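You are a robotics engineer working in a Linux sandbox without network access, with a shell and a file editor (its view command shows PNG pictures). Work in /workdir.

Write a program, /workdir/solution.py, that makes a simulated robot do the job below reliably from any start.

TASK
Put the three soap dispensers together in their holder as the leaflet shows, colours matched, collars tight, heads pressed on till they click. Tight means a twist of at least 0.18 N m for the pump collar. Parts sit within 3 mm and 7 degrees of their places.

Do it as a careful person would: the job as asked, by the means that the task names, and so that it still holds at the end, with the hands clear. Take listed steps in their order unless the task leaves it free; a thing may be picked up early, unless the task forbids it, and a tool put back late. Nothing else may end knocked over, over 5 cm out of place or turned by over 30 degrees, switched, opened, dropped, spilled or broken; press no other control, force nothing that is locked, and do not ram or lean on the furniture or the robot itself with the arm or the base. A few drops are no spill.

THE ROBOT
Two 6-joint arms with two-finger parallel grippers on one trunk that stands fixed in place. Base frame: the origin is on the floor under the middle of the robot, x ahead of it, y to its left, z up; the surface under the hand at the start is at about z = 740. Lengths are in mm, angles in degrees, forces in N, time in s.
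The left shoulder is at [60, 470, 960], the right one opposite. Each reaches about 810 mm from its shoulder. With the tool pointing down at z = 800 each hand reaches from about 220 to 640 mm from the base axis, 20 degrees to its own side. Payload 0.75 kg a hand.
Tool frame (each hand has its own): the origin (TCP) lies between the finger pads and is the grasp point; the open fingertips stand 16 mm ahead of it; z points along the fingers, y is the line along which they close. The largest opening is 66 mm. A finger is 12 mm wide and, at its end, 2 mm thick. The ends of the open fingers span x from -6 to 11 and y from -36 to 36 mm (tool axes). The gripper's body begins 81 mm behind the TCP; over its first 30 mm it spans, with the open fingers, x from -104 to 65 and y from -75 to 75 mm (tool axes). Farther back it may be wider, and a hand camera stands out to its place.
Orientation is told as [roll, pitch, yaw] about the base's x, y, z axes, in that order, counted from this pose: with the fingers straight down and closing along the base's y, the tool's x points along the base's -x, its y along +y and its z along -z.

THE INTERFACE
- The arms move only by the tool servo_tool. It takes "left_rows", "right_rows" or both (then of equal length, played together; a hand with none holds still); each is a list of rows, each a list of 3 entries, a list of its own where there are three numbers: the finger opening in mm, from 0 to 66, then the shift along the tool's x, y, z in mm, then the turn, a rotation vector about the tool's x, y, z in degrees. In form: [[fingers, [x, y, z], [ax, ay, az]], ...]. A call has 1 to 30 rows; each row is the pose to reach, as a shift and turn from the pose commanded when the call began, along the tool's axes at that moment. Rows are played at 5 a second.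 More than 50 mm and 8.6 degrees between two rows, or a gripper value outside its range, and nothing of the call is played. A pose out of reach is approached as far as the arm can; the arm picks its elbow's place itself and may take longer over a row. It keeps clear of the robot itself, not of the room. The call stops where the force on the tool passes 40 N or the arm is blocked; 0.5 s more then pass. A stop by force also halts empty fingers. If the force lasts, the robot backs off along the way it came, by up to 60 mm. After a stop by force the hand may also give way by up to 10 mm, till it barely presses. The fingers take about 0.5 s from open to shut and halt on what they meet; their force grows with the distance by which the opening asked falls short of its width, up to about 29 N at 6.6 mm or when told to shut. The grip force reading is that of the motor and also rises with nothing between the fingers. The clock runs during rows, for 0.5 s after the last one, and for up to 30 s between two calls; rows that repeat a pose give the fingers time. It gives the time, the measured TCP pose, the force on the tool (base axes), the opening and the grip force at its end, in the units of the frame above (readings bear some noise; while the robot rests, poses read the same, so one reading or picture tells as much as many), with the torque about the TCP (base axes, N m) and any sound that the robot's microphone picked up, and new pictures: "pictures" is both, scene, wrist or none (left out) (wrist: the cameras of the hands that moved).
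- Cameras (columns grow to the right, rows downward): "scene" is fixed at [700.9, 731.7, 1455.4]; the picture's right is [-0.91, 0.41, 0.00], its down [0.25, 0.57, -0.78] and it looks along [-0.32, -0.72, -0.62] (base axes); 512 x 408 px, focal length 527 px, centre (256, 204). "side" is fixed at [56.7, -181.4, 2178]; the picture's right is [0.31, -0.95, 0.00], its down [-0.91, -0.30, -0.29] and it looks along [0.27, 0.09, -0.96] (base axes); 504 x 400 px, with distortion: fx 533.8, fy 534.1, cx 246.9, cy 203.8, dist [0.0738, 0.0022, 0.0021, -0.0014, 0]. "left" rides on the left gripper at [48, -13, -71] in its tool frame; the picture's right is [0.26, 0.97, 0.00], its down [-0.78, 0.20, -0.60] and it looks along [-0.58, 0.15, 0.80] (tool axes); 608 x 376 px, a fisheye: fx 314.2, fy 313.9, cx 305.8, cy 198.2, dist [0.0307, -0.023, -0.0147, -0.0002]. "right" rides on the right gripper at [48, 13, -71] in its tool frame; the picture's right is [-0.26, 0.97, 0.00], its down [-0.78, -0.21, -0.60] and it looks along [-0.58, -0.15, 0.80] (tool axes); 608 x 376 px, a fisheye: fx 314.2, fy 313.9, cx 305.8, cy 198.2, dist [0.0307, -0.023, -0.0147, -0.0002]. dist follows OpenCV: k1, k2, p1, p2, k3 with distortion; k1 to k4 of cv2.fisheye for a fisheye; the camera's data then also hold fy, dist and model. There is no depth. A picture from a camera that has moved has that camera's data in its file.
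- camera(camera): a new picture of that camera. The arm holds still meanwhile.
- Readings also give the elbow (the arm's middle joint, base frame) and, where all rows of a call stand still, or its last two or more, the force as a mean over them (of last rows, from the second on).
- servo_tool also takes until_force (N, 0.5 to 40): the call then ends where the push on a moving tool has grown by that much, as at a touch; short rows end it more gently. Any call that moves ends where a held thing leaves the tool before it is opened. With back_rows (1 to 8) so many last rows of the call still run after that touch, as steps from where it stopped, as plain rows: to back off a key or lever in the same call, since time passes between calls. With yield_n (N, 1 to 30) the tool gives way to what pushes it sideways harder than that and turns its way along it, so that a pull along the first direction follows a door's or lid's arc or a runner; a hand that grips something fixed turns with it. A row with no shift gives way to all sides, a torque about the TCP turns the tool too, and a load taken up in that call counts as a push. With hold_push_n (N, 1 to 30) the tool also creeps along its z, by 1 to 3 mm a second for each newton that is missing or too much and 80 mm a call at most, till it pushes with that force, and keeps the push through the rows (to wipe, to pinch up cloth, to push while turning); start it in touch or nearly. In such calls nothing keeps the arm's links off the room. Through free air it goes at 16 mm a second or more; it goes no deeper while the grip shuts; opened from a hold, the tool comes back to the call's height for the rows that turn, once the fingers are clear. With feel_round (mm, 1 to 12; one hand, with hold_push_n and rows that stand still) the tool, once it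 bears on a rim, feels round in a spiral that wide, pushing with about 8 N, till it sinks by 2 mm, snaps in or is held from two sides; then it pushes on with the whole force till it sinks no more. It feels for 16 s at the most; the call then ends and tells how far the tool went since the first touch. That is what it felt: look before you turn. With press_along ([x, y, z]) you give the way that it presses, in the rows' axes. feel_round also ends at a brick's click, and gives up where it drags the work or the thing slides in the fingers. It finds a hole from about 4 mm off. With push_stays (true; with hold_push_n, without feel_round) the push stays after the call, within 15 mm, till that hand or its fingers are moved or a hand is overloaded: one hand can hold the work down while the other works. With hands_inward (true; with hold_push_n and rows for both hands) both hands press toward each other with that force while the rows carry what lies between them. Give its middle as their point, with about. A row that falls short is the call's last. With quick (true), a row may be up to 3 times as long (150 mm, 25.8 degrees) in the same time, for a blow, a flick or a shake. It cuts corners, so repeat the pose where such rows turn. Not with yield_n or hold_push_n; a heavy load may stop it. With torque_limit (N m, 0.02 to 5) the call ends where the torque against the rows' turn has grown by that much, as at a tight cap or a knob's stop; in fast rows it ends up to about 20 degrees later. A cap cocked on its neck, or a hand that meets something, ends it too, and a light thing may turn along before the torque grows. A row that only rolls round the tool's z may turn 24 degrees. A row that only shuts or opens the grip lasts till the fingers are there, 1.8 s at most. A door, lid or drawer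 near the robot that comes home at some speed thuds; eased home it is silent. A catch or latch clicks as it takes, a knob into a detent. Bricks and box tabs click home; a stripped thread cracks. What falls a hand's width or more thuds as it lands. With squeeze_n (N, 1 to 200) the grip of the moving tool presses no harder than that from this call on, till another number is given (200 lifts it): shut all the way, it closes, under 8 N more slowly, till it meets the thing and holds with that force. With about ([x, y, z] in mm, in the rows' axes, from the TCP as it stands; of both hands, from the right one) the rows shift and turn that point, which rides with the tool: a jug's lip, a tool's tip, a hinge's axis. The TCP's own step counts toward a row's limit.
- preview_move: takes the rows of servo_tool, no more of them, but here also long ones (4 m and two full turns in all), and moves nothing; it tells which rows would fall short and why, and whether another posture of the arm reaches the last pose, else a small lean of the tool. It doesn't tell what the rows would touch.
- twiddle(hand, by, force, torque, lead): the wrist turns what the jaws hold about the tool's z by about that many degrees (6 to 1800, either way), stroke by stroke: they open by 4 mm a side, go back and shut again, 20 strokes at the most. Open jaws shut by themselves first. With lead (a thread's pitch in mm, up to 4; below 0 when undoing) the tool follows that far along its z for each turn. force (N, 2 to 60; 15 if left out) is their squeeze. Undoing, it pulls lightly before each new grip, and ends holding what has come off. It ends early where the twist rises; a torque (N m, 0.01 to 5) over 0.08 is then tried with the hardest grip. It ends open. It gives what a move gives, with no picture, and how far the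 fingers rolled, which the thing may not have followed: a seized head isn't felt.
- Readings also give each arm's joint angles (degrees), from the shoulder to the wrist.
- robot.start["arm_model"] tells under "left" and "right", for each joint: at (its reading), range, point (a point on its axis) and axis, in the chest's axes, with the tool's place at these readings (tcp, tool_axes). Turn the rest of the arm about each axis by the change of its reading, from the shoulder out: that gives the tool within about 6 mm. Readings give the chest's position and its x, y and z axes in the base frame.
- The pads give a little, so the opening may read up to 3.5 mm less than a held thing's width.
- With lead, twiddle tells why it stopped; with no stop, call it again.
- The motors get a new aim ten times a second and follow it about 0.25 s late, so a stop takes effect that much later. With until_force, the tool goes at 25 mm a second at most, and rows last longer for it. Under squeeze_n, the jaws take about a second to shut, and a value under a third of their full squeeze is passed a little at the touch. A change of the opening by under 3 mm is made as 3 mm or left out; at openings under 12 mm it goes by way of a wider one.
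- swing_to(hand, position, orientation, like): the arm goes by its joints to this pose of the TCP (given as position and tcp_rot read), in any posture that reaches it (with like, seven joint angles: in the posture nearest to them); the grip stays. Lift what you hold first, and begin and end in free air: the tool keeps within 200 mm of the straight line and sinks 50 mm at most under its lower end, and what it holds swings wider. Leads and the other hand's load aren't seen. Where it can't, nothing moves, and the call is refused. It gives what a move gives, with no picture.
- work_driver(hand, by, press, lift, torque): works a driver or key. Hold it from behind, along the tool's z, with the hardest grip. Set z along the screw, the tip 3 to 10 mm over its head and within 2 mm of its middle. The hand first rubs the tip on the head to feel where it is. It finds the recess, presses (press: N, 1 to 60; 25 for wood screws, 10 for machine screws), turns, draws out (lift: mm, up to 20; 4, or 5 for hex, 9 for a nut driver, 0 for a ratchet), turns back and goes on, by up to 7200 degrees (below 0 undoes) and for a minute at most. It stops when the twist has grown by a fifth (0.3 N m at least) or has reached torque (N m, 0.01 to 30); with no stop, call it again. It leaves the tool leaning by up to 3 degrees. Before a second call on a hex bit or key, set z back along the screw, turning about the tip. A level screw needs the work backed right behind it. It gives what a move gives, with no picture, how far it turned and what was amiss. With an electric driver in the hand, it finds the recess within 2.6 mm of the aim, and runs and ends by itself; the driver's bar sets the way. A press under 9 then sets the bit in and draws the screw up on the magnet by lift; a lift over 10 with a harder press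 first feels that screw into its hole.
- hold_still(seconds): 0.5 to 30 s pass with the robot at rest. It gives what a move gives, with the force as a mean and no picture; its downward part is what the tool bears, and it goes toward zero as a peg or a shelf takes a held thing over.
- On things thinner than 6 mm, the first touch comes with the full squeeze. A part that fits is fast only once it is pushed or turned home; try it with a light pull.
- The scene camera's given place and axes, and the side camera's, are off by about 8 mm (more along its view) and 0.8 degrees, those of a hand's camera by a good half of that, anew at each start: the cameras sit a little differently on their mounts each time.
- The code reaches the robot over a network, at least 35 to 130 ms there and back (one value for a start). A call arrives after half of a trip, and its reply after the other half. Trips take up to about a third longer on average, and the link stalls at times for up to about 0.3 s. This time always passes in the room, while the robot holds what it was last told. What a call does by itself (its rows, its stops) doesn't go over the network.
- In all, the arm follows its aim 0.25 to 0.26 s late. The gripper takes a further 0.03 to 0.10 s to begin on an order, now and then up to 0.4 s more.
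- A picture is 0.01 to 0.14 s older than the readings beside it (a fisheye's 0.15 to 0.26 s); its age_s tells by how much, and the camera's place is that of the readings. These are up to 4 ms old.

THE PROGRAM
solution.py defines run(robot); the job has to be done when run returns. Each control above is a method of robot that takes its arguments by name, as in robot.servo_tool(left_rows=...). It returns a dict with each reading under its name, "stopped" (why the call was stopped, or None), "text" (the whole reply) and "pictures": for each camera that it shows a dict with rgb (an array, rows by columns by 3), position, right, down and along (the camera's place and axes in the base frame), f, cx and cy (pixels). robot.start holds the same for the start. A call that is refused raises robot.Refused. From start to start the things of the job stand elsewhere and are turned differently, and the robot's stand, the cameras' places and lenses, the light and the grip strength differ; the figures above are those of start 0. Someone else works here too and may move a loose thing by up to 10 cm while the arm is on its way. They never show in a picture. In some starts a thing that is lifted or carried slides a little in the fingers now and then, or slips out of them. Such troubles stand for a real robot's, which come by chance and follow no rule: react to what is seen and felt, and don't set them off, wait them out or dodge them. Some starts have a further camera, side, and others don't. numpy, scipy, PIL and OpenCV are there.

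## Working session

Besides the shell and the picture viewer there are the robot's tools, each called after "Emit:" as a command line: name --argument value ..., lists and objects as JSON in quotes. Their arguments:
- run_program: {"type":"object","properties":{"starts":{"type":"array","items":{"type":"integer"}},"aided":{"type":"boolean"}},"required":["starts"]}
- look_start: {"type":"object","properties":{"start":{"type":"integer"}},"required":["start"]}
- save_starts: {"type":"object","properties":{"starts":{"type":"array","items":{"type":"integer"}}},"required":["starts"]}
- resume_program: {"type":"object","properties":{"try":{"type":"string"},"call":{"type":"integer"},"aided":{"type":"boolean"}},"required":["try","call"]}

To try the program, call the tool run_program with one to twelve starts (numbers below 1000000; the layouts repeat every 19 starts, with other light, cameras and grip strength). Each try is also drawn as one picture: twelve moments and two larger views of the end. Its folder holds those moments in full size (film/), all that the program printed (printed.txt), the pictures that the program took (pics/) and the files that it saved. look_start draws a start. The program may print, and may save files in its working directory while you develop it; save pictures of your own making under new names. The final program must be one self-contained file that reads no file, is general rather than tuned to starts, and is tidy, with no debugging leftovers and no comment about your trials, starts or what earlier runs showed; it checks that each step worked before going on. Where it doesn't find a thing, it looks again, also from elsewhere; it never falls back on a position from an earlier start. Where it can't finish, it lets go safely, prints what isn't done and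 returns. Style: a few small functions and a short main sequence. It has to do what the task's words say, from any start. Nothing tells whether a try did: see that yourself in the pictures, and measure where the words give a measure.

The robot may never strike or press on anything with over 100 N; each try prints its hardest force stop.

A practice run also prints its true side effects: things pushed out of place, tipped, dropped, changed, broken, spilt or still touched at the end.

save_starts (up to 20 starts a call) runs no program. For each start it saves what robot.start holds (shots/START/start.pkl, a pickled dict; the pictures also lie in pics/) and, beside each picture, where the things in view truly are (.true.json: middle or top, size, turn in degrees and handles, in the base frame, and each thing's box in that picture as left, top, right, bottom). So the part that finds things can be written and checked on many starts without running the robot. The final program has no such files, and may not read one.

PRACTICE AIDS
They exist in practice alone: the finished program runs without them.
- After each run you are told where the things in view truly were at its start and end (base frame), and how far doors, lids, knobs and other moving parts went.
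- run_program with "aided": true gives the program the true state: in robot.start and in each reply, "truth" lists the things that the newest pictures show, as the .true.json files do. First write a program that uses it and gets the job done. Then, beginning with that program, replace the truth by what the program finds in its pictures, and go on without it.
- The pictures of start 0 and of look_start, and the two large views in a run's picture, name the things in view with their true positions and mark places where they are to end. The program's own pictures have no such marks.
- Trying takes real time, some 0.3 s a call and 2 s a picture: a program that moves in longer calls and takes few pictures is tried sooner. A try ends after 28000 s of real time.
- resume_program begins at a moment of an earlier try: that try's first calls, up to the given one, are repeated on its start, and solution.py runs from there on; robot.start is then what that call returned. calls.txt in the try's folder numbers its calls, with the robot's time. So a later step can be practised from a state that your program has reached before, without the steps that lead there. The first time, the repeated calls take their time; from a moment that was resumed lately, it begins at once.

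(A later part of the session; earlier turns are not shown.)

Emit:
run_program --starts '[0,2,9]' --aided true

```text
start 0: the program ran to its end; ended at 170 s after 121 calls; force stops 0; side effects: none; picture: runs/003_start0/film.png
truly, at the start (base frame, mm): cream holder middle [421.0, -76.0, 757.0], turned -88.0 degrees; orange bottle middle [386.0, 387.0, 785.0], turned -75.0 degrees; pump insert middle [461.0, -263.0, 803.0], turned 88.0 degrees; orange name plate middle [356.0, 175.0, 761.0], turned -75.0 degrees; green bottle middle [435.0, 238.0, 785.0], turned -67.0 degrees; pump insert middle [460.0, -308.0, 803.0], turned 88.0 degrees; green name plate middle [321.0, 303.0, 761.0], turned -75.0 degrees; blue bottle middle [565.0, -64.0, 785.0], turned 1.0 degrees; pump insert middle [459.0, -353.0, 803.0], turned 88.0 degrees; blue name plate middle [338.0, 239.0, 761.0], turned -75.0 degrees; pump collar middle [311.0, -64.0, 748.0], turned -111.0 degrees; orange pump head middle [298.0, -193.0, 749.0], turned 143.0 degrees; pump collar middle [658.0, -377.0, 748.0], turned 178.0 degrees; green pump head middle [307.0, 66.0, 749.0], turned 112.0 degrees; pump collar middle [595.0, -268.0, 748.0], turned -99.0 degrees; blue pump head middle [309.0, -311.0, 749.0], turned -146.0 degrees
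truly, at the end (base frame, mm): cream holder middle [421.0, -76.0, 757.0], turned -88.0 degrees; orange bottle middle [386.0, 387.0, 785.0], turned -75.0 degrees; pump insert middle [461.0, -263.0, 803.0], turned 88.0 degrees; orange name plate middle [356.0, 175.0, 761.0], turned -75.0 degrees; green bottle middle [435.0, 238.0, 785.0], turned -67.0 degrees; pump insert middle [460.0, -308.0, 803.0], turned 88.0 degrees; green name plate middle [321.0, 303.0, 761.0], turned -75.0 degrees; blue bottle middle [565.0, -64.0, 785.0], turned 1.0 degrees; pump insert middle [459.0, -353.0, 803.0], turned 88.0 degrees; blue name plate middle [338.0, 239.0, 761.0], turned -75.0 degrees; pump collar middle [311.0, -64.0, 748.0], turned -111.0 degrees; orange pump head middle [298.0, -193.0, 749.0], turned 143.0 degrees; pump collar middle [658.0, -377.0, 748.0], turned 178.0 degrees; green pump head middle [307.0, 66.0, 749.0], turned 112.0 degrees; pump collar middle [595.0, -268.0, 748.0], turned -99.0 degrees; blue pump head middle [309.0, -311.0, 749.0], turned -146.0 degrees
3 -9.9] [-1.2  0.8  0. ] F [-0.2, -1.2, -3.0] [0.11, 0.0, 0.01] w 65.9 0.0 None
fric right t 150.7 cmd [370. -90. 926.] err [ -0.6  -3.5 -10.7] [-1.2  0.9  0. ] F [0.4, -1.0, -2.3] [0.06, 0.0, -0.01] w 65.9 0.0 None
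fric right t 151.5 cmd [370.  -90.  927.5] err [ -0.5  -2.9 -10.3] [-1.2  0.9  0. ] F [0.0, 0.9, -3.2] [0.07, 0.0, 0.06] w 65.9 0.1 None
fric right t 152.3 cmd [370. -90. 929.] err [ -0.9  -3.4 -11.5] [-1.4  0.9  0. ] F [-0.1, 0.4, -2.7] [0.09, -0.05, 0.03] w 65.9 0.1 None
fric right t 153.2 cmd [370.  -90.  927.5] err [ -0.7  -3.2 -10. ] [-1.4  0.9  0. ] F [2.1, 2.5, -2.3] [-0.05, 0.06, 0.01] w 65.9 0.0 None
fric right t 154.0 cmd [370. -90. 926.] err [-0.1 -2.4 -8.6] [-1.1  0.7  0. ] F [2.6, 4.6, -1.1] [-0.01, 0.05, -0.01] w 65.9 0.1 None
fric right t 154.8 cmd [370.  -90.  924.5] err [ 0.7 -1.8 -7. ] [-0.9  0.5  0. ] F [3.3, 4.3, -0.3] [-0.06, 0.08, 0.06] w 65.9 0.1 None
fric right t 155.6 cmd [370. -90. 923.] err [ 1.  -1.4 -5.9] [-0.7  0.5  0. ] F [5.7, 5.6, 0.1] [-0.06, 0.05, 0.01] w 65.9 0.0 None
fric right t 156.4 cmd [370.  -90.  921.5] err [ 1.4 -0.9 -5.3] [-0.6  0.4  0. ] F [4.5, 4.7, 0.2] [-0.05, 0.08, -0.02] w 65.9 0.1 None
fric right t 157.2 cmd [370. -90. 920.] err [ 1.7 -0.6 -4.1] [-0.5  0.2  0. ] F [3.8, 5.1, 0.5] [-0.03, 0.04, 0.02] w 65.9 0.1 None
fric right t 158.0 cmd [370.  -90.  918.5] err [ 1.7 -0.7 -3.3] [-0.5  0.2  0. ] F [5.0, 5.1, 1.0] [-0.07, 0.09, 0.06] w 65.9 0.0 None
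fric right t 158.8 cmd [370. -90. 917.] err [ 1.7 -0.6 -2.3] [-0.5  0.2  0. ] F [4.2, 5.1, -0.9] [-0.06, 0.1, 0.05] w 65.9 0.1 None
fric right t 159.6 cmd [370.  -90.  915.5] err [ 1.3 -0.6 -2.2] [-0.4  0.2  0. ] F [4.0, 3.7, 0.2] [-0.06, 0.05, 0.07] w 65.9 0.1 None
fric right t 160.4 cmd [370. -90. 917.] err [ 1.3 -0.7 -3.7] [-0.5  0.2  0. ] F [3.7, 4.2, -1.2] [0.06, -0.04, 0.02] w 65.9 0.0 None
fric right t 161.2 cmd [370.  -90.  918.5] err [ 0.7 -1.8 -5.2] [-0.6  0.3  0. ] F [1.6, 1.0, -1.1] [0.04, 0.0, 0.03] w 65.9 0.1 None
fric right t 162.0 cmd [370. -90. 920.] err [ 0.1 -2.4 -6.6] [-0.9  0.5  0. ] F [0.6, -0.6, -2.8] [0.09, -0.01, 0.05] w 65.9 0.2 None
fric right t 164.8 cmd [370. -90. 920.] err [ 0.1 -2.5 -6.6] [-0.9  0.5  0. ] F [1.1, 0.6, -1.4] [0.07, 0.0, -0.02] w 65.9 0.1 None
fric right t 167.6 cmd [370. -90. 920.] err [ 0.1 -2.5 -6.6] [-0.9  0.5  0. ] F [0.8, 1.3, -2.2] [0.08, -0.01, 0.04] w 65.9 0.0 None
fric right t 170.4 cmd [370. -90. 920.] err [ 0.1 -2.5 -6.6] [-0.9  0.5  0. ] F [1.2, 0.1, -1.8] [0.07, -0.02, 0.03] w 65.9 0.1 None

start 2: the program ran to its end; ended at 169 s after 121 calls; force stops 0; side effects: none; picture: runs/003_start2/film.png
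truly, at the start (base frame, mm): cream holder middle [410.0, -69.0, 757.0], turned -92.0 degrees; orange bottle middle [583.0, 168.0, 785.0], turned -177.0 degrees; pump insert middle [533.0, -282.0, 803.0], turned 57.0 degrees; orange name plate middle [357.0, 178.0, 761.0], turned -108.0 degrees; green bottle middle [458.0, 412.0, 785.0], turned -123.0 degrees; pump insert middle [509.0, -320.0, 803.0], turned 57.0 degrees; green name plate middle [398.0, 303.0, 761.0], turned -108.0 degrees; blue bottle middle [487.0, 275.0, 785.0], turned 163.0 degrees; pump insert middle [484.0, -358.0, 803.0], turned 57.0 degrees; blue name plate middle [377.0, 240.0, 761.0], turned -108.0 degrees; pump collar middle [307.0, -366.0, 748.0], turned 36.0 degrees; orange pump head middle [270.0, -169.0, 749.0], turned -139.0 degrees; pump collar middle [519.0, -114.0, 748.0], turned -68.0 degrees; green pump head middle [327.0, -239.0, 749.0], turned 159.0 degrees; pump collar middle [392.0, -332.0, 748.0], turned 155.0 degrees; blue pump head middle [304.0, -38.0, 749.0], turned 22.0 degrees
truly, at the end (base frame, mm): cream holder middle [410.0, -69.0, 757.0], turned -92.0 degrees; orange bottle middle [583.0, 168.0, 785.0], turned -177.0 degrees; pump insert middle [533.0, -282.0, 803.0], turned 57.0 degrees; orange name plate middle [357.0, 178.0, 761.0], turned -108.0 degrees; green bottle middle [458.0, 412.0, 785.0], turned -123.0 degrees; pump insert middle [509.0, -320.0, 803.0], turned 57.0 degrees; green name plate middle [398.0, 303.0, 761.0], turned -108.0 degrees; blue bottle middle [487.0, 275.0, 785.0], turned 163.0 degrees; pump insert middle [484.0, -358.0, 803.0], turned 57.0 degrees; blue name plate middle [377.0, 240.0, 761.0], turned -108.0 degrees;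 pump collar middle [307.0, -366.0, 748.0], turned 36.0 degrees; orange pump head middle [270.0, -169.0, 749.0], turned -139.0 degrees; pump collar middle [519.0, -114.0, 748.0], turned -68.0 degrees; green pump head middle [327.0, -239.0, 749.0], turned 159.0 degrees; pump collar middle [392.0, -332.0, 748.0], turned 155.0 degrees; blue pump head middle [304.0, -38.0, 749.0], turned 22.0 degrees
70.  -90.  924.5] err [-1.5 -2.  -9.2] [-0.7  0.8  0.1] F [-0.5, -0.3, -2.6] [0.08, 0.0, -0.01] w 65.9 0.1 None
fric right t 150.1 cmd [370. -90. 926.] err [-1.2 -1.7 -8.7] [-0.7  0.8  0.1] F [0.8, -1.2, -3.2] [0.06, -0.03, 0.02] w 65.9 0.0 None
fric right t 150.8 cmd [370.  -90.  927.5] err [ -1.4  -2.  -10.2] [-0.8  0.8  0.1] F [0.3, 1.1, -2.0] [0.1, -0.01, 0.03] w 65.9 0.0 None
fric right t 151.6 cmd [370. -90. 929.] err [-1.2 -1.5 -9.6] [-0.9  0.9  0.1] F [-0.2, -0.1, -3.2] [0.1, -0.01, 0.06] w 65.9 0.1 None
fric right t 152.4 cmd [370.  -90.  927.5] err [-0.7 -1.  -8. ] [-0.7  0.8  0.1] F [3.4, 4.0, -0.8] [-0.07, 0.1, 0.03] w 65.9 0.1 None
fric right t 153.2 cmd [370. -90. 926.] err [-0.5 -0.8 -6.3] [-0.6  0.7  0.1] F [2.0, 1.7, -0.3] [-0.03, 0.14, 0.02] w 65.9 0.1 None
fric right t 153.9 cmd [370.  -90.  924.5] err [ 0.6  0.1 -4.9] [-0.3  0.4  0.1] F [4.6, 4.4, 0.3] [-0.01, 0.1, 0.02] w 65.9 0.1 None
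fric right t 154.7 cmd [370. -90. 923.] err [ 0.8  0.3 -3.4] [-0.2  0.3  0.1] F [3.3, 3.8, -0.3] [-0.05, 0.09, 0.04] w 65.9 0.1 None
fric right t 155.5 cmd [370.  -90.  921.5] err [ 1.1  1.2 -1.9] [-0.   0.2  0.1] F [4.1, 4.9, 0.4] [0.02, 0.11, 0.04] w 65.9 0.1 None
fric right t 156.3 cmd [370. -90. 920.] err [ 1.2  1.  -1.1] [-0.   0.2  0.1] F [3.8, 4.5, 1.1] [-0.05, 0.08, 0.05] w 65.9 0.1 None
fric right t 157.0 cmd [370.  -90.  918.5] err [ 0.9  1.  -1.4] [-0.   0.2  0.1] F [3.3, 3.9, 0.4] [-0.05, 0.08, 0.02] w 65.9 0.1 None
fric right t 157.8 cmd [370. -90. 917.] err [1.2 1.4 0.1] [0.2 0.1 0.1] F [2.7, 2.8, 1.1] [-0.02, 0.11, 0.06] w 65.9 0.1 None
fric right t 158.6 cmd [370.  -90.  915.5] err [1.  0.9 0.4] [0.2 0.1 0.1] F [2.0, 1.7, 1.8] [-0.02, 0.09, 0.0] w 65.9 0.1 None
fric right t 159.3 cmd [370. -90. 917.] err [ 1.   0.8 -1.1] [0.2 0.1 0.1] F [2.3, 2.4, -0.8] [0.1, -0.05, 0.01] w 65.9 0.0 None
fric right t 160.1 cmd [370.  -90.  918.5] err [ 0.6  0.4 -2.6] [-0.   0.2  0.1] F [2.4, 1.3, -0.4] [0.07, 0.0, -0.02] w 65.9 0.0 None
fric right t 160.9 cmd [370. -90. 920.] err [ 0.2 -0.1 -4.3] [-0.2  0.3  0.1] F [0.2, 1.3, -0.3] [0.1, -0.05, 0.01] w 65.9 0.1 None
fric right t 163.7 cmd [370. -90. 920.] err [ 0.  -0.4 -4.3] [-0.3  0.4  0.1] F [1.2, 2.2, -1.5] [0.08, -0.04, 0.0] w 65.9 0.0 None
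fric right t 166.4 cmd [370. -90. 920.] err [ 0.  -0.4 -4.3] [-0.3  0.4  0.1] F [1.2, 1.0, -1.7] [0.09, 0.0, 0.04] w 65.9 0.1 None
fric right t 169.2 cmd [370. -90. 920.] err [ 0.  -0.4 -4.3] [-0.3  0.4  0.1] F [0.8, 2.2, -0.7] [0.07, -0.03, 0.01] w 65.9 0.0 None

start 9: the program ran to its end; ended at 168 s after 121 calls; force stops 0; side effects: none; picture: runs/003_start9/film.png
truly, at the start (base frame, mm): cream holder middle [454.0, -17.0, 757.0], turned -88.0 degrees; orange bottle middle [553.0, 316.0, 785.0], turned -133.0 degrees; pump insert middle [507.0, -205.0, 803.0], turned 75.0 degrees; orange name plate middle [289.0, 244.0, 761.0], turned -110.0 degrees; green bottle middle [512.0, 457.0, 785.0], turned 142.0 degrees; pump insert middle [495.0, -249.0, 803.0], turned 75.0 degrees; green name plate middle [335.0, 368.0, 761.0], turned -110.0 degrees; blue bottle middle [615.0, 138.0, 785.0], turned -14.0 degrees; pump insert middle [483.0, -292.0, 803.0], turned 75.0 degrees; blue name plate middle [312.0, 306.0, 761.0], turned -110.0 degrees; pump collar middle [381.0, 161.0, 748.0], turned -5.0 degrees; orange pump head middle [347.0, 23.0, 749.0], turned 116.0 degrees; pump collar middle [569.0, -75.0, 748.0], turned -50.0 degrees; green pump head middle [322.0, 108.0, 749.0], turned 146.0 degrees; pump collar middle [339.0, -111.0, 748.0], turned 65.0 degrees; blue pump head middle [332.0, -359.0, 749.0], turned 104.0 degrees
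truly, at the end (base frame, mm): cream holder middle [454.0, -17.0, 757.0], turned -88.0 degrees; orange bottle middle [553.0, 316.0, 785.0], turned -133.0 degrees; pump insert middle [507.0, -205.0, 803.0], turned 75.0 degrees; orange name plate middle [289.0, 244.0, 761.0], turned -110.0 degrees; green bottle middle [512.0, 457.0, 785.0], turned 142.0 degrees; pump insert middle [495.0, -249.0, 803.0], turned 75.0 degrees; green name plate middle [335.0, 368.0, 761.0], turned -110.0 degrees; blue bottle middle [615.0, 138.0, 785.0], turned -14.0 degrees; pump insert middle [483.0, -292.0, 803.0], turned 75.0 degrees; blue name plate middle [312.0, 306.0, 761.0], turned -110.0 degrees; pump collar middle [381.0, 161.0, 748.0], turned -5.0 degrees; orange pump head middle [347.0, 23.0, 749.0], turned 116.0 degrees; pump collar middle [569.0, -75.0, 748.0], turned -50.0 degrees; green pump head middle [322.0, 108.0, 749.0], turned 146.0 degrees; pump collar middle [339.0, -111.0, 748.0], turned 65.0 degrees; blue pump head middle [332.0, -359.0, 749.0], turned 104.0 degrees
one
fric right t 147.4 cmd [370.  -90.  924.5] err [-1.4 -1.5 -5.3] [-0.3  0.7  0.2] F [-1.2, -1.7, -2.1] [0.02, -0.03, 0.04] w 65.9 0.1 None
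fric right t 148.2 cmd [370. -90. 926.] err [-1.1 -1.1 -4.6] [-0.3  0.7  0.2] F [-1.0, -1.8, -2.3] [0.07, 0.01, 0.03] w 65.9 0.1 None
fric right t 149.0 cmd [370.  -90.  927.5] err [-1.3 -1.2 -5.8] [-0.4  0.8  0.2] F [-0.9, -1.6, -2.8] [0.06, -0.03, 0.01] w 65.9 0.1 None
fric right t 149.8 cmd [370. -90. 929.] err [-1.3 -1.3 -7.3] [-0.4  0.8  0.2] F [-0.2, 0.1, -2.2] [0.07, -0.01, 0.0] w 65.9 0.1 None
fric right t 150.6 cmd [370.  -90.  927.5] err [-1.  -0.9 -5.8] [-0.3  0.7  0.2] F [2.0, 0.7, -0.9] [-0.09, 0.07, 0.07] w 65.9 0.1 None
fric right t 151.4 cmd [370. -90. 926.] err [-0.5 -0.2 -4.2] [-0.1  0.5  0.2] F [3.8, 3.4, 0.0] [-0.04, 0.05, -0.01] w 65.9 0.0 None
fric right t 152.2 cmd [370.  -90.  924.5] err [ 0.1  0.3 -3.4] [0.1 0.4 0.2] F [3.8, 4.7, -0.2] [-0.04, 0.09, 0.02] w 65.9 0.0 None
fric right t 153.0 cmd [370. -90. 923.] err [ 0.2  0.4 -2. ] [0.1 0.4 0.2] F [3.5, 3.8, -0.1] [-0.01, 0.07, 0.05] w 65.9 0.1 None
fric right t 153.8 cmd [370.  -90.  921.5] err [-0.1  0.1 -1.6] [0.1 0.4 0.2] F [4.1, 4.0, 0.2] [-0.06, 0.07, 0.0] w 65.9 0.0 None
fric right t 154.6 cmd [370. -90. 920.] err [ 0.1  0.3 -0.1] [0.2 0.3 0.2] F [1.5, 2.5, 0.3] [-0.08, 0.08, 0.0] w 65.9 0.0 None
fric right t 155.4 cmd [370.  -90.  918.5] err [0.5 0.7 0.8] [0.3 0.2 0.2] F [1.9, 3.2, 0.6] [-0.04, 0.06, 0.02] w 65.9 0.0 None
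fric right t 156.2 cmd [370. -90. 917.] err [0.5 0.7 1.2] [0.4 0.1 0.2] F [0.8, 1.9, 1.7] [-0.04, 0.05, 0.05] w 65.9 0.1 None
fric right t 157.0 cmd [370.  -90.  915.5] err [1.  1.2 2.7] [ 0.6 -0.   0.2] F [1.5, 2.8, 1.1] [-0.04, 0.05, 0.0] w 65.9 0.0 None
fric right t 157.8 cmd [370. -90. 917.] err [0.4 0.9 0.3] [0.4 0.  0.2] F [2.7, 2.2, 0.2] [0.08, 0.0, 0.05] w 65.9 0.1 None
fric right t 158.6 cmd [370.  -90.  918.5] err [-0.2 -0.3 -1.4] [0.2 0.3 0.2] F [-0.5, -1.1, -0.6] [0.09, -0.03, 0.04] w 65.9 0.0 None
fric right t 159.4 cmd [370. -90. 920.] err [-0.7 -0.8 -2.9] [0.1 0.4 0.2] F [1.1, 1.8, -0.7] [0.04, 0.0, 0.03] w 65.9 0.1 None
fric right t 162.2 cmd [370. -90. 920.] err [-0.7 -0.8 -2.9] [0.1 0.4 0.2] F [1.6, 0.7, -0.9] [0.09, -0.03, 0.02] w 65.9 0.1 None
fric right t 164.9 cmd [370. -90. 920.] err [-0.7 -0.8 -2.9] [0.1 0.4 0.2] F [1.0, 0.9, -1.0] [0.05, 0.01, 0.06] w 65.9 0.1 None
fric right t 167.7 cmd [370. -90. 920.] err [-0.7 -0.8 -2.9] [0.1 0.4 0.2] F [1.0, 1.5, -0.8] [0.07, -0.06, 0.06] w 65.9 0.1 None
```

```bash
cd /workdir; ls runs; cut -c1-170 runs/003_start0/printed.txt | awk 'NR<=14 || (NR>24 && NR<33) || NR>60'
```

```text
002_start0
003_start0
003_start2
003_start9
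 right t 1.8 cmd [ 300. -450. 1000.] err [0.1 5.  1.8] [ 0.5  0.3 -0.1] F [4.8, 0.6, 0.7] [0.0, 0.07, -0.07] w 65.9 0.1 None
cal left t 4.0 cmd [266.1 -60.  925. ] err [ 0.9 -0.1  0.5] [ 0.6 -0.2 -0.3] F [-3.3, 10.6, -0.5] [-0.03, 0.02, -0.09] w 65.9 0.0 None
cal left t 5.6 cmd [371.4 -43.8 912. ] err [ 1.7 -0.4  0.9] [ 0.5 -0.2  0.4] F [-5.9, 9.4, -0.9] [0.09, 0.01, 0.07] w 65.9 0.1 None
cal left t 7.2 cmd [275.6  21.5 965.3] err [ 2.3  2.6 -5.6] [0.8 0.1 0.3] F [2.9, -7.7, 0.1] [-0.05, 0.02, 0.0] w 65.9 0.1 None
cal left t 9.0 cmd [232.3 -23.2 969.7] err [1.2 3.1 0.8] [ 0.3 -0.3 -0.1] F [-0.6, 8.4, -1.2] [-0.04, 0.07, -0.1] w 65.9 0.2 None
cal left t 10.4 cmd [258.3 -17.9 960. ] err [-0.5  2.4  0.6] [ 0.2 -0.4 -0.1] F [-1.6, 9.9, -1.8] [-0.08, -0.1, 0.0] w 65.9 0.1 None
cal left t 12.2 cmd [334.9  41.5 985.5] err [ -1.1   1.3 -10. ] [1.2 0.6 0.2] F [1.8, -1.9, -1.8] [0.02, -0.07, 0.05] w 65.9 0.1 None
cal left t 14.1 cmd [208.1 -51.3 970.1] err [ 0.  -1.1 -1.3] [ 0.4 -0.6 -0.1] F [0.4, -4.8, 1.0] [0.09, 0.02, 0.01] w 65.9 0.2 None
cal left t 15.7 cmd [324.5 -18.1 952.4] err [-2.7  1.3  1.4] [ 0.  -0.3  0.3] F [-3.4, 6.9, -1.1] [-0.08, -0.07, 0.01] w 65.9 0.0 None
cal left t 17.3 cmd [406.5  45.7 994.3] err [0.5 1.8 1.1] [0.2 0.2 0.2] F [-5.7, 8.2, -2.5] [-0.07, 0.03, 0.06] w 65.9 0.0 None
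cal left t 18.9 cmd [343.4  -4.5 940.6] err [1.1 1.1 7.3] [-0.3 -0.4 -0.1] F [2.4, -0.7, 2.6] [0.08, 0.09, -0.04] w 65.9 0.0 None
cal left t 20.7 cmd [236.7 -14.8 935.2] err [ 0.2  1.6 -7.3] [ 1.  -0.1 -0.2] F [0.9, -7.4, -1.1] [0.06, 0.02, 0.01] w 65.9 0.1 None
cal left t 22.9 cmd [451.2 118.3 941.1] err [-3.3 -2.2  2.4] [-0.   0.5  0. ] F [-6.0, 4.0, 0.4] [0.04, -0.07, 0.03] w 65.9 0.0 None
cal left t 24.5 cmd [413.5  55.9 933.9] err [ 0.2 -1.   0.3] [-0.   0.2 -0.1] F [-5.7, 5.9, -1.1] [-0.06, -0.02, -0.01] w 65.9 0.0 None
 left t 45.8 cmd [420. 600. 900.] err [-1.9 -5.7 -5.4] [-1.4  0.3  0.2] F [-5.4, -2.1, 0.0] [-0.04, -0.08, 0.06] w 65.9 0.0 None
fing left t 47.2 cmd [420. 600. 900.] err [-1.  -5.4 -5.4] [-1.4  0.3  0.2] F [-6.2, -2.2, -0.5] [0.0, -0.09, 0.05] w 65.9 0.1 None
fing left t 48.8 cmd [420. 600. 900.] err [-0.9 -5.8 -5.4] [-1.4  0.3  0.1] F [-4.8, -2.5, -0.1] [0.05, -0.09, 0.07] w 44.9 0.1 None
fing left t 50.4 cmd [420. 600. 900.] err [-0.2 -5.6 -5.5] [-1.4  0.1  0.1] F [-0.6, -1.2, 0.3] [-0.02, 0.05, 0.05] w 25.0 0.1 None
fing left t 52.0 cmd [420. 600. 900.] err [-1.2 -6.  -5.8] [-1.4  0.4  0.1] F [-6.3, -1.8, 0.8] [0.01, -0.09, 0.07] w 10.1 0.1 None
fing left t 53.4 cmd [420. 600. 900.] err [-0.8 -5.7 -5.9] [-1.4  0.3  0.1] F [-3.4, -1.3, -0.2] [-0.05, 0.07, 0.03] w 0.0 23.3 None
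fing left t 55.2 cmd [420. 600. 900.] err [-0.1 -5.5 -6. ] [-1.4  0.1 -0.1] F [-3.2, -1.8, 0.0] [0.05, -0.03, 0.05] w 65.9 0.1 None
 left t 56.8 cmd [ 300.  450. 1000.] err [ 2.   0.3 -0.4] [-0.9 -0.1 -0. ] F [3.3, 0.2, 1.2] [0.01, -0.03, -0.05] w 65.9 0.1 None
fing right t 112.4 cmd [ 420. -600.  900.] err [-0.1  2.6 -2.2] [ 1.3  0.1 -0.2] F [-2.4, -0.1, 0.8] [0.04, 0.05, 0.0] w 0.0 22.4 None
fing right t 114.2 cmd [ 420. -600.  900.] err [-0.5  2.8 -2.8] [ 1.3  0.3 -0.2] F [-6.5, 2.2, -0.2] [-0.01, -0.05, 0.02] w 65.9 0.0 None
 right t 115.8 cmd [ 300. -450. 1000.] err [5.  0.4 0.7] [0.6 0.  0.2] F [4.0, 0.3, 1.2] [0.01, -0.09, 0.07] w 65.9 0.1 None
fric right t 118.6 cmd [370. -90. 920.] err [ 0.1 -2.8  0.9] [-0.3  0.1 -0.4] F [-2.9, -5.2, -1.2] [-0.02, 0.06, -0.07] w 65.9 0.1 None
fric right t 119.4 cmd [371.5 -90.  920. ] err [-0.8 -2.1  1.4] [-0.2 -0.  -0.3] F [-5.4, -6.0, -0.7] [0.08, -0.01, -0.05] w 65.9 0.0 None
fric right t 120.2 cmd [373. -90. 920.] err [-1.9 -2.   0.5] [-0.3  0.1 -0.1] F [-4.5, -6.2, -0.7] [0.05, -0.03, -0.05] w 65.9 0.1 None
fric right t 121.0 cmd [374.5 -90.  920. ] err [-2.9 -1.1  0.2] [-0.2 -0.   0. ] F [-4.5, -5.2, -1.1] [0.07, -0.01, -0.11] w 65.9 0.0 None
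fric right t 121.8 cmd [376. -90. 920.] err [-2.6 -0.9  0.4] [-0.2 -0.   0. ] F [-5.0, -5.3, -0.8] [0.08, -0.03, -0.06] w 65.9 0.0 None
fric right t 122.6 cmd [377.5 -90.  920. ] err [-3.2 -0.6  0.1] [-0.2 -0.   0. ] F [-5.3, -6.2, -0.5] [0.11, -0.05, -0.07] w 65.9 0.1 None
fric right t 123.4 cmd [379. -90. 920.] err [-3.3 -1.   1. ] [-0.2 -0.   0. ] F [-5.8, -5.6, -0.2] [0.04, -0.02, -0.06] w 65.9 0.1 None
fric right t 124.2 cmd [377.5 -90.  920. ] err [-1.4 -0.5  0.9] [-0.2 -0.   0. ] F [-5.5, -5.6, -1.1] [0.06, -0.05, -0.05] w 65.9 0.0 None
fric right t 125.1 cmd [376. -90. 920.] err [ 0.2 -0.2  0.9] [-0.1 -0.  -0. ] F [0.3, 1.0, 0.9] [-0.02, 0.06, -0.02] w 65.9 0.0 None
fric right t 125.9 cmd [374.5 -90.  920. ] err [ 1.8 -0.1  0.6] [-0.1 -0.  -0. ] F [1.4, 3.6, 2.1] [-0.05, 0.03, 0.03] w 65.9 0.1 None
fric right t 126.7 cmd [373. -90. 920.] err [ 3.2 -0.4 -0.1] [-0.1  0.   0. ] F [2.6, 3.6, 1.0] [-0.03, 0.03, 0.03] w 65.9 0.0 None
fric right t 127.5 cmd [371.5 -90.  920. ] err [ 1.8 -0.2 -2.3] [-0.3  0.2  0.1] F [3.3, 3.4, -0.1] [-0.02, 0.03, 0.07] w 65.9 0.0 None
fric right t 128.3 cmd [370. -90. 920.] err [ 2.6 -0.4 -3.3] [-0.5  0.2  0. ] F [4.6, 4.7, 1.1] [-0.02, 0.04, 0.09] w 65.9 0.1 None
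fric right t 129.1 cmd [368.5 -90.  920. ] err [ 3.1 -1.1 -5.2] [-0.6  0.4  0. ] F [5.3, 5.5, 0.5] [-0.02, 0.07, 0.08] w 65.9 0.0 None
fric right t 129.9 cmd [367. -90. 920.] err [ 2.  -1.  -7.4] [-0.8  0.6  0. ] F [5.4, 6.4, -0.3] [-0.01, 0.05, 0.03] w 65.9 0.1 None
fric right t 130.7 cmd [365.5 -90.  920. ] err [ 2.9 -1.  -7.9] [-0.9  0.5  0. ] F [6.7, 6.3, -0.5] [-0.01, 0.05, 0.04] w 65.9 0.0 None
fric right t 131.5 cmd [367. -90. 920.] err [ 1.2 -1.1 -7.5] [-0.9  0.5  0. ] F [3.7, 3.5, -0.8] [-0.01, 0.03, 0.02] w 65.9 0.1 None
fric right t 132.3 cmd [368.5 -90.  920. ] err [-0.4 -1.3 -7.5] [-0.9  0.6  0. ] F [-0.7, -1.0, -3.4] [0.05, 0.0, 0.02] w 65.9 0.0 None
fric right t 133.1 cmd [370. -90. 920.] err [-1.6 -0.6 -6.3] [-0.8  0.6  0. ] F [-2.0, -3.0, -1.4] [0.05, 0.0, -0.05] w 65.9 0.1 None
fric right t 133.9 cmd [370.  -88.5 920. ] err [-1.3 -1.8 -5.2] [-0.7  0.5  0. ] F [-2.4, -3.8, -2.4] [0.11, -0.04, 0.04] w 65.9 0.0 None
fric right t 134.7 cmd [370. -87. 920.] err [-0.6 -2.4 -3.4] [-0.6  0.4  0. ] F [-3.9, -3.6, -1.8] [0.08, -0.03, 0.01] w 65.9 0.0 None
fric right t 135.5 cmd [370.  -85.5 920. ] err [ 0.  -2.9 -1.8] [-0.5  0.2  0. ] F [-3.5, -5.1, -1.0] [0.09, 0.0, 0.01] w 65.9 0.1 None
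fric right t 136.3 cmd [370. -84. 920.] err [ 0.6 -3.8 -0.2] [-0.3  0.2  0. ] F [-3.7, -6.0, -0.9] [0.07, -0.01, 0.05] w 65.9 0.1 None
fric right t 137.1 cmd [370.  -82.5 920. ] err [ 1.2 -3.6  1. ] [-0.2 -0.   0. ] F [-5.3, -6.2, -1.6] [0.09, -0.03, 0.06] w 65.9 0.0 None
fric right t 137.9 cmd [370. -81. 920.] err [ 0.5 -3.   0.6] [-0.2 -0.   0.1] F [-4.7, -6.9, -0.8] [0.04, -0.03, 0.09] w 65.9 0.0 None
fric right t 138.7 cmd [370.  -82.5 920. ] err [ 0.5 -1.5  0.7] [-0.2 -0.   0.1] F [-2.1, -2.4, 0.1] [-0.04, 0.06, 0.0] w 65.9 0.1 None
fric right t 139.5 cmd [370. -84. 920.] err [0.9 0.5 0.7] [-0.1 -0.1  0.1] F [2.7, 1.8, 1.8] [-0.03, 0.07, 0.03] w 65.9 0.1 None
fric right t 140.3 cmd [370.  -85.5 920. ] err [-0.1  0.9 -1.9] [-0.3  0.1  0.1] F [4.1, 4.3, 0.8] [-0.06, 0.07, -0.02] w 65.9 0.0 None
fric right t 141.1 cmd [370. -87. 920.] err [-1.2  1.3 -4.8] [-0.5  0.3  0.1] F [4.3, 4.9, 0.4] [-0.01, 0.1, 0.0] w 65.9 0.0 None
fric right t 141.9 cmd [370.  -88.5 920. ] err [-1.7  1.9 -6.2] [-0.7  0.4  0.1] F [5.2, 6.8, 0.7] [-0.03, 0.08, -0.06] w 65.9 0.1 None
fric right t 142.7 cmd [370. -90. 920.] err [-0.4  1.4 -7. ] [-0.7  0.5  0. ] F [4.8, 7.0, -1.2] [-0.01, 0.05, -0.07] w 65.9 0.0 None
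fric right t 143.5 cmd [370.  -91.5 920. ] err [-0.5  1.3 -8. ] [-0.9  0.5  0. ] F [5.7, 7.7, -1.3] [-0.03, 0.06, -0.02] w 65.9 0.0 None
fric right t 144.3 cmd [370. -93. 920.] err [-0.6  1.7 -7.5] [-0.9  0.5  0. ] F [5.1, 7.4, -0.4] [-0.02, 0.05, -0.05] w 65.9 0.0 None
fric right t 145.1 cmd [370.  -94.5 920. ] err [-0.1  1.8 -8. ] [-0.9  0.5  0. ] F [5.6, 7.4, -0.3] [-0.04, 0.06, -0.06] w 65.9 0.0 None
fric right t 145.8 cmd [370. -93. 920.] err [-0.1  0.3 -8. ] [-0.9  0.5  0. ] F [3.9, 5.7, -1.0] [0.06, -0.03, -0.05] w 65.9 0.0 None
fric right t 146.7 cmd [370.  -91.5 920. ] err [-0.2 -1.4 -8. ] [-0.9  0.6  0. ] F [1.1, 1.8, -2.2] [0.09, -0.02, 0.01] w 65.9 0.2 None
fric right t 147.5 cmd [370. -90. 920.] err [-0.4 -3.  -7.6] [-1.   0.7  0. ] F [-1.8, -1.9, -2.0] [0.08, 0.0, 0.03] w 65.9 0.1 None
fric right t 148.2 cmd [370.  -90.  921.5] err [-0.7 -3.2 -8.7] [-1.1  0.7  0. ] F [-1.3, -1.5, -1.6] [0.07, -0.02, 0.04] w 65.9 0.0 None
fric right t 149.1 cmd [370. -90. 923.] err [-0.6 -3.3 -9.5] [-1.1  0.7  0. ] F [-0.9, -1.2, -3.4] [0.05, -0.02, 0.02] w 65.9 0.1 None
fric right t 149.9 cmd [370.  -90.  924.5] err [-0.8 -3.3 -9.9] [-1.2  0.8  0. ] F [-0.2, -1.2, -3.0] [0.11, 0.0, 0.01] w 65.9 0.0 None
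fric right t 150.7 cmd [370. -90. 926.] err [ -0.6  -3.5 -10.7] [-1.2  0.9  0. ] F [0.4, -1.0, -2.3] [0.06, 0.0, -0.01] w 65.9 0.0 None
fric right t 151.5 cmd [370.  -90.  927.5] err [ -0.5  -2.9 -10.3] [-1.2  0.9  0. ] F [0.0, 0.9, -3.2] [0.07, 0.0, 0.06] w 65.9 0.1 None
fric right t 152.3 cmd [370. -90. 929.] err [ -0.9  -3.4 -11.5] [-1.4  0.9  0. ] F [-0.1, 0.4, -2.7] [0.09, -0.05, 0.03] w 65.9 0.1 None
fric right t 153.2 cmd [370.  -90.  927.5] err [ -0.7  -3.2 -10. ] [-1.4  0.9  0. ] F [2.1, 2.5, -2.3] [-0.05, 0.06, 0.01] w 65.9 0.0 None
fric right t 154.0 cmd [370. -90. 926.] err [-0.1 -2.4 -8.6] [-1.1  0.7  0. ] F [2.6, 4.6, -1.1] [-0.01, 0.05, -0.01] w 65.9 0.1 None
fric right t 154.8 cmd [370.  -90.  924.5] err [ 0.7 -1.8 -7. ] [-0.9  0.5  0. ] F [3.3, 4.3, -0.3] [-0.06, 0.08, 0.06] w 65.9 0.1 None
fric right t 155.6 cmd [370. -90. 923.] err [ 1.  -1.4 -5.9] [-0.7  0.5  0. ] F [5.7, 5.6, 0.1] [-0.06, 0.05, 0.01] w 65.9 0.0 None
fric right t 156.4 cmd [370.  -90.  921.5] err [ 1.4 -0.9 -5.3] [-0.6  0.4  0. ] F [4.5, 4.7, 0.2] [-0.05, 0.08, -0.02] w 65.9 0.1 None
fric right t 157.2 cmd [370. -90. 920.] err [ 1.7 -0.6 -4.1] [-0.5  0.2  0. ] F [3.8, 5.1, 0.5] [-0.03, 0.04, 0.02] w 65.9 0.1 None
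fric right t 158.0 cmd [370.  -90.  918.5] err [ 1.7 -0.7 -3.3] [-0.5  0.2  0. ] F [5.0, 5.1, 1.0] [-0.07, 0.09, 0.06] w 65.9 0.0 None
fric right t 158.8 cmd [370. -90. 917.] err [ 1.7 -0.6 -2.3] [-0.5  0.2  0. ] F [4.2, 5.1, -0.9] [-0.06, 0.1, 0.05] w 65.9 0.1 None
fric right t 159.6 cmd [370.  -90.  915.5] err [ 1.3 -0.6 -2.2] [-0.4  0.2  0. ] F [4.0, 3.7, 0.2] [-0.06, 0.05, 0.07] w 65.9 0.1 None
fric right t 160.4 cmd [370. -90. 917.] err [ 1.3 -0.7 -3.7] [-0.5  0.2  0. ] F [3.7, 4.2, -1.2] [0.06, -0.04, 0.02] w 65.9 0.0 None
fric right t 161.2 cmd [370.  -90.  918.5] err [ 0.7 -1.8 -5.2] [-0.6  0.3  0. ] F [1.6, 1.0, -1.1] [0.04, 0.0, 0.03] w 65.9 0.1 None
fric right t 162.0 cmd [370. -90. 920.] err [ 0.1 -2.4 -6.6] [-0.9  0.5  0. ] F [0.6, -0.6, -2.8] [0.09, -0.01, 0.05] w 65.9 0.2 None
fric right t 164.8 cmd [370. -90. 920.] err [ 0.1 -2.5 -6.6] [-0.9  0.5  0. ] F [1.1, 0.6, -1.4] [0.07, 0.0, -0.02] w 65.9 0.1 None
fric right t 167.6 cmd [370. -90. 920.] err [ 0.1 -2.5 -6.6] [-0.9  0.5  0. ] F [0.8, 1.3, -2.2] [0.08, -0.01, 0.04] w 65.9 0.0 None
fric right t 170.4 cmd [370. -90. 920.] err [ 0.1 -2.5 -6.6] [-0.9  0.5  0. ] F [1.2, 0.1, -1.8] [0.07, -0.02, 0.03] w 65.9 0.1 None
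```

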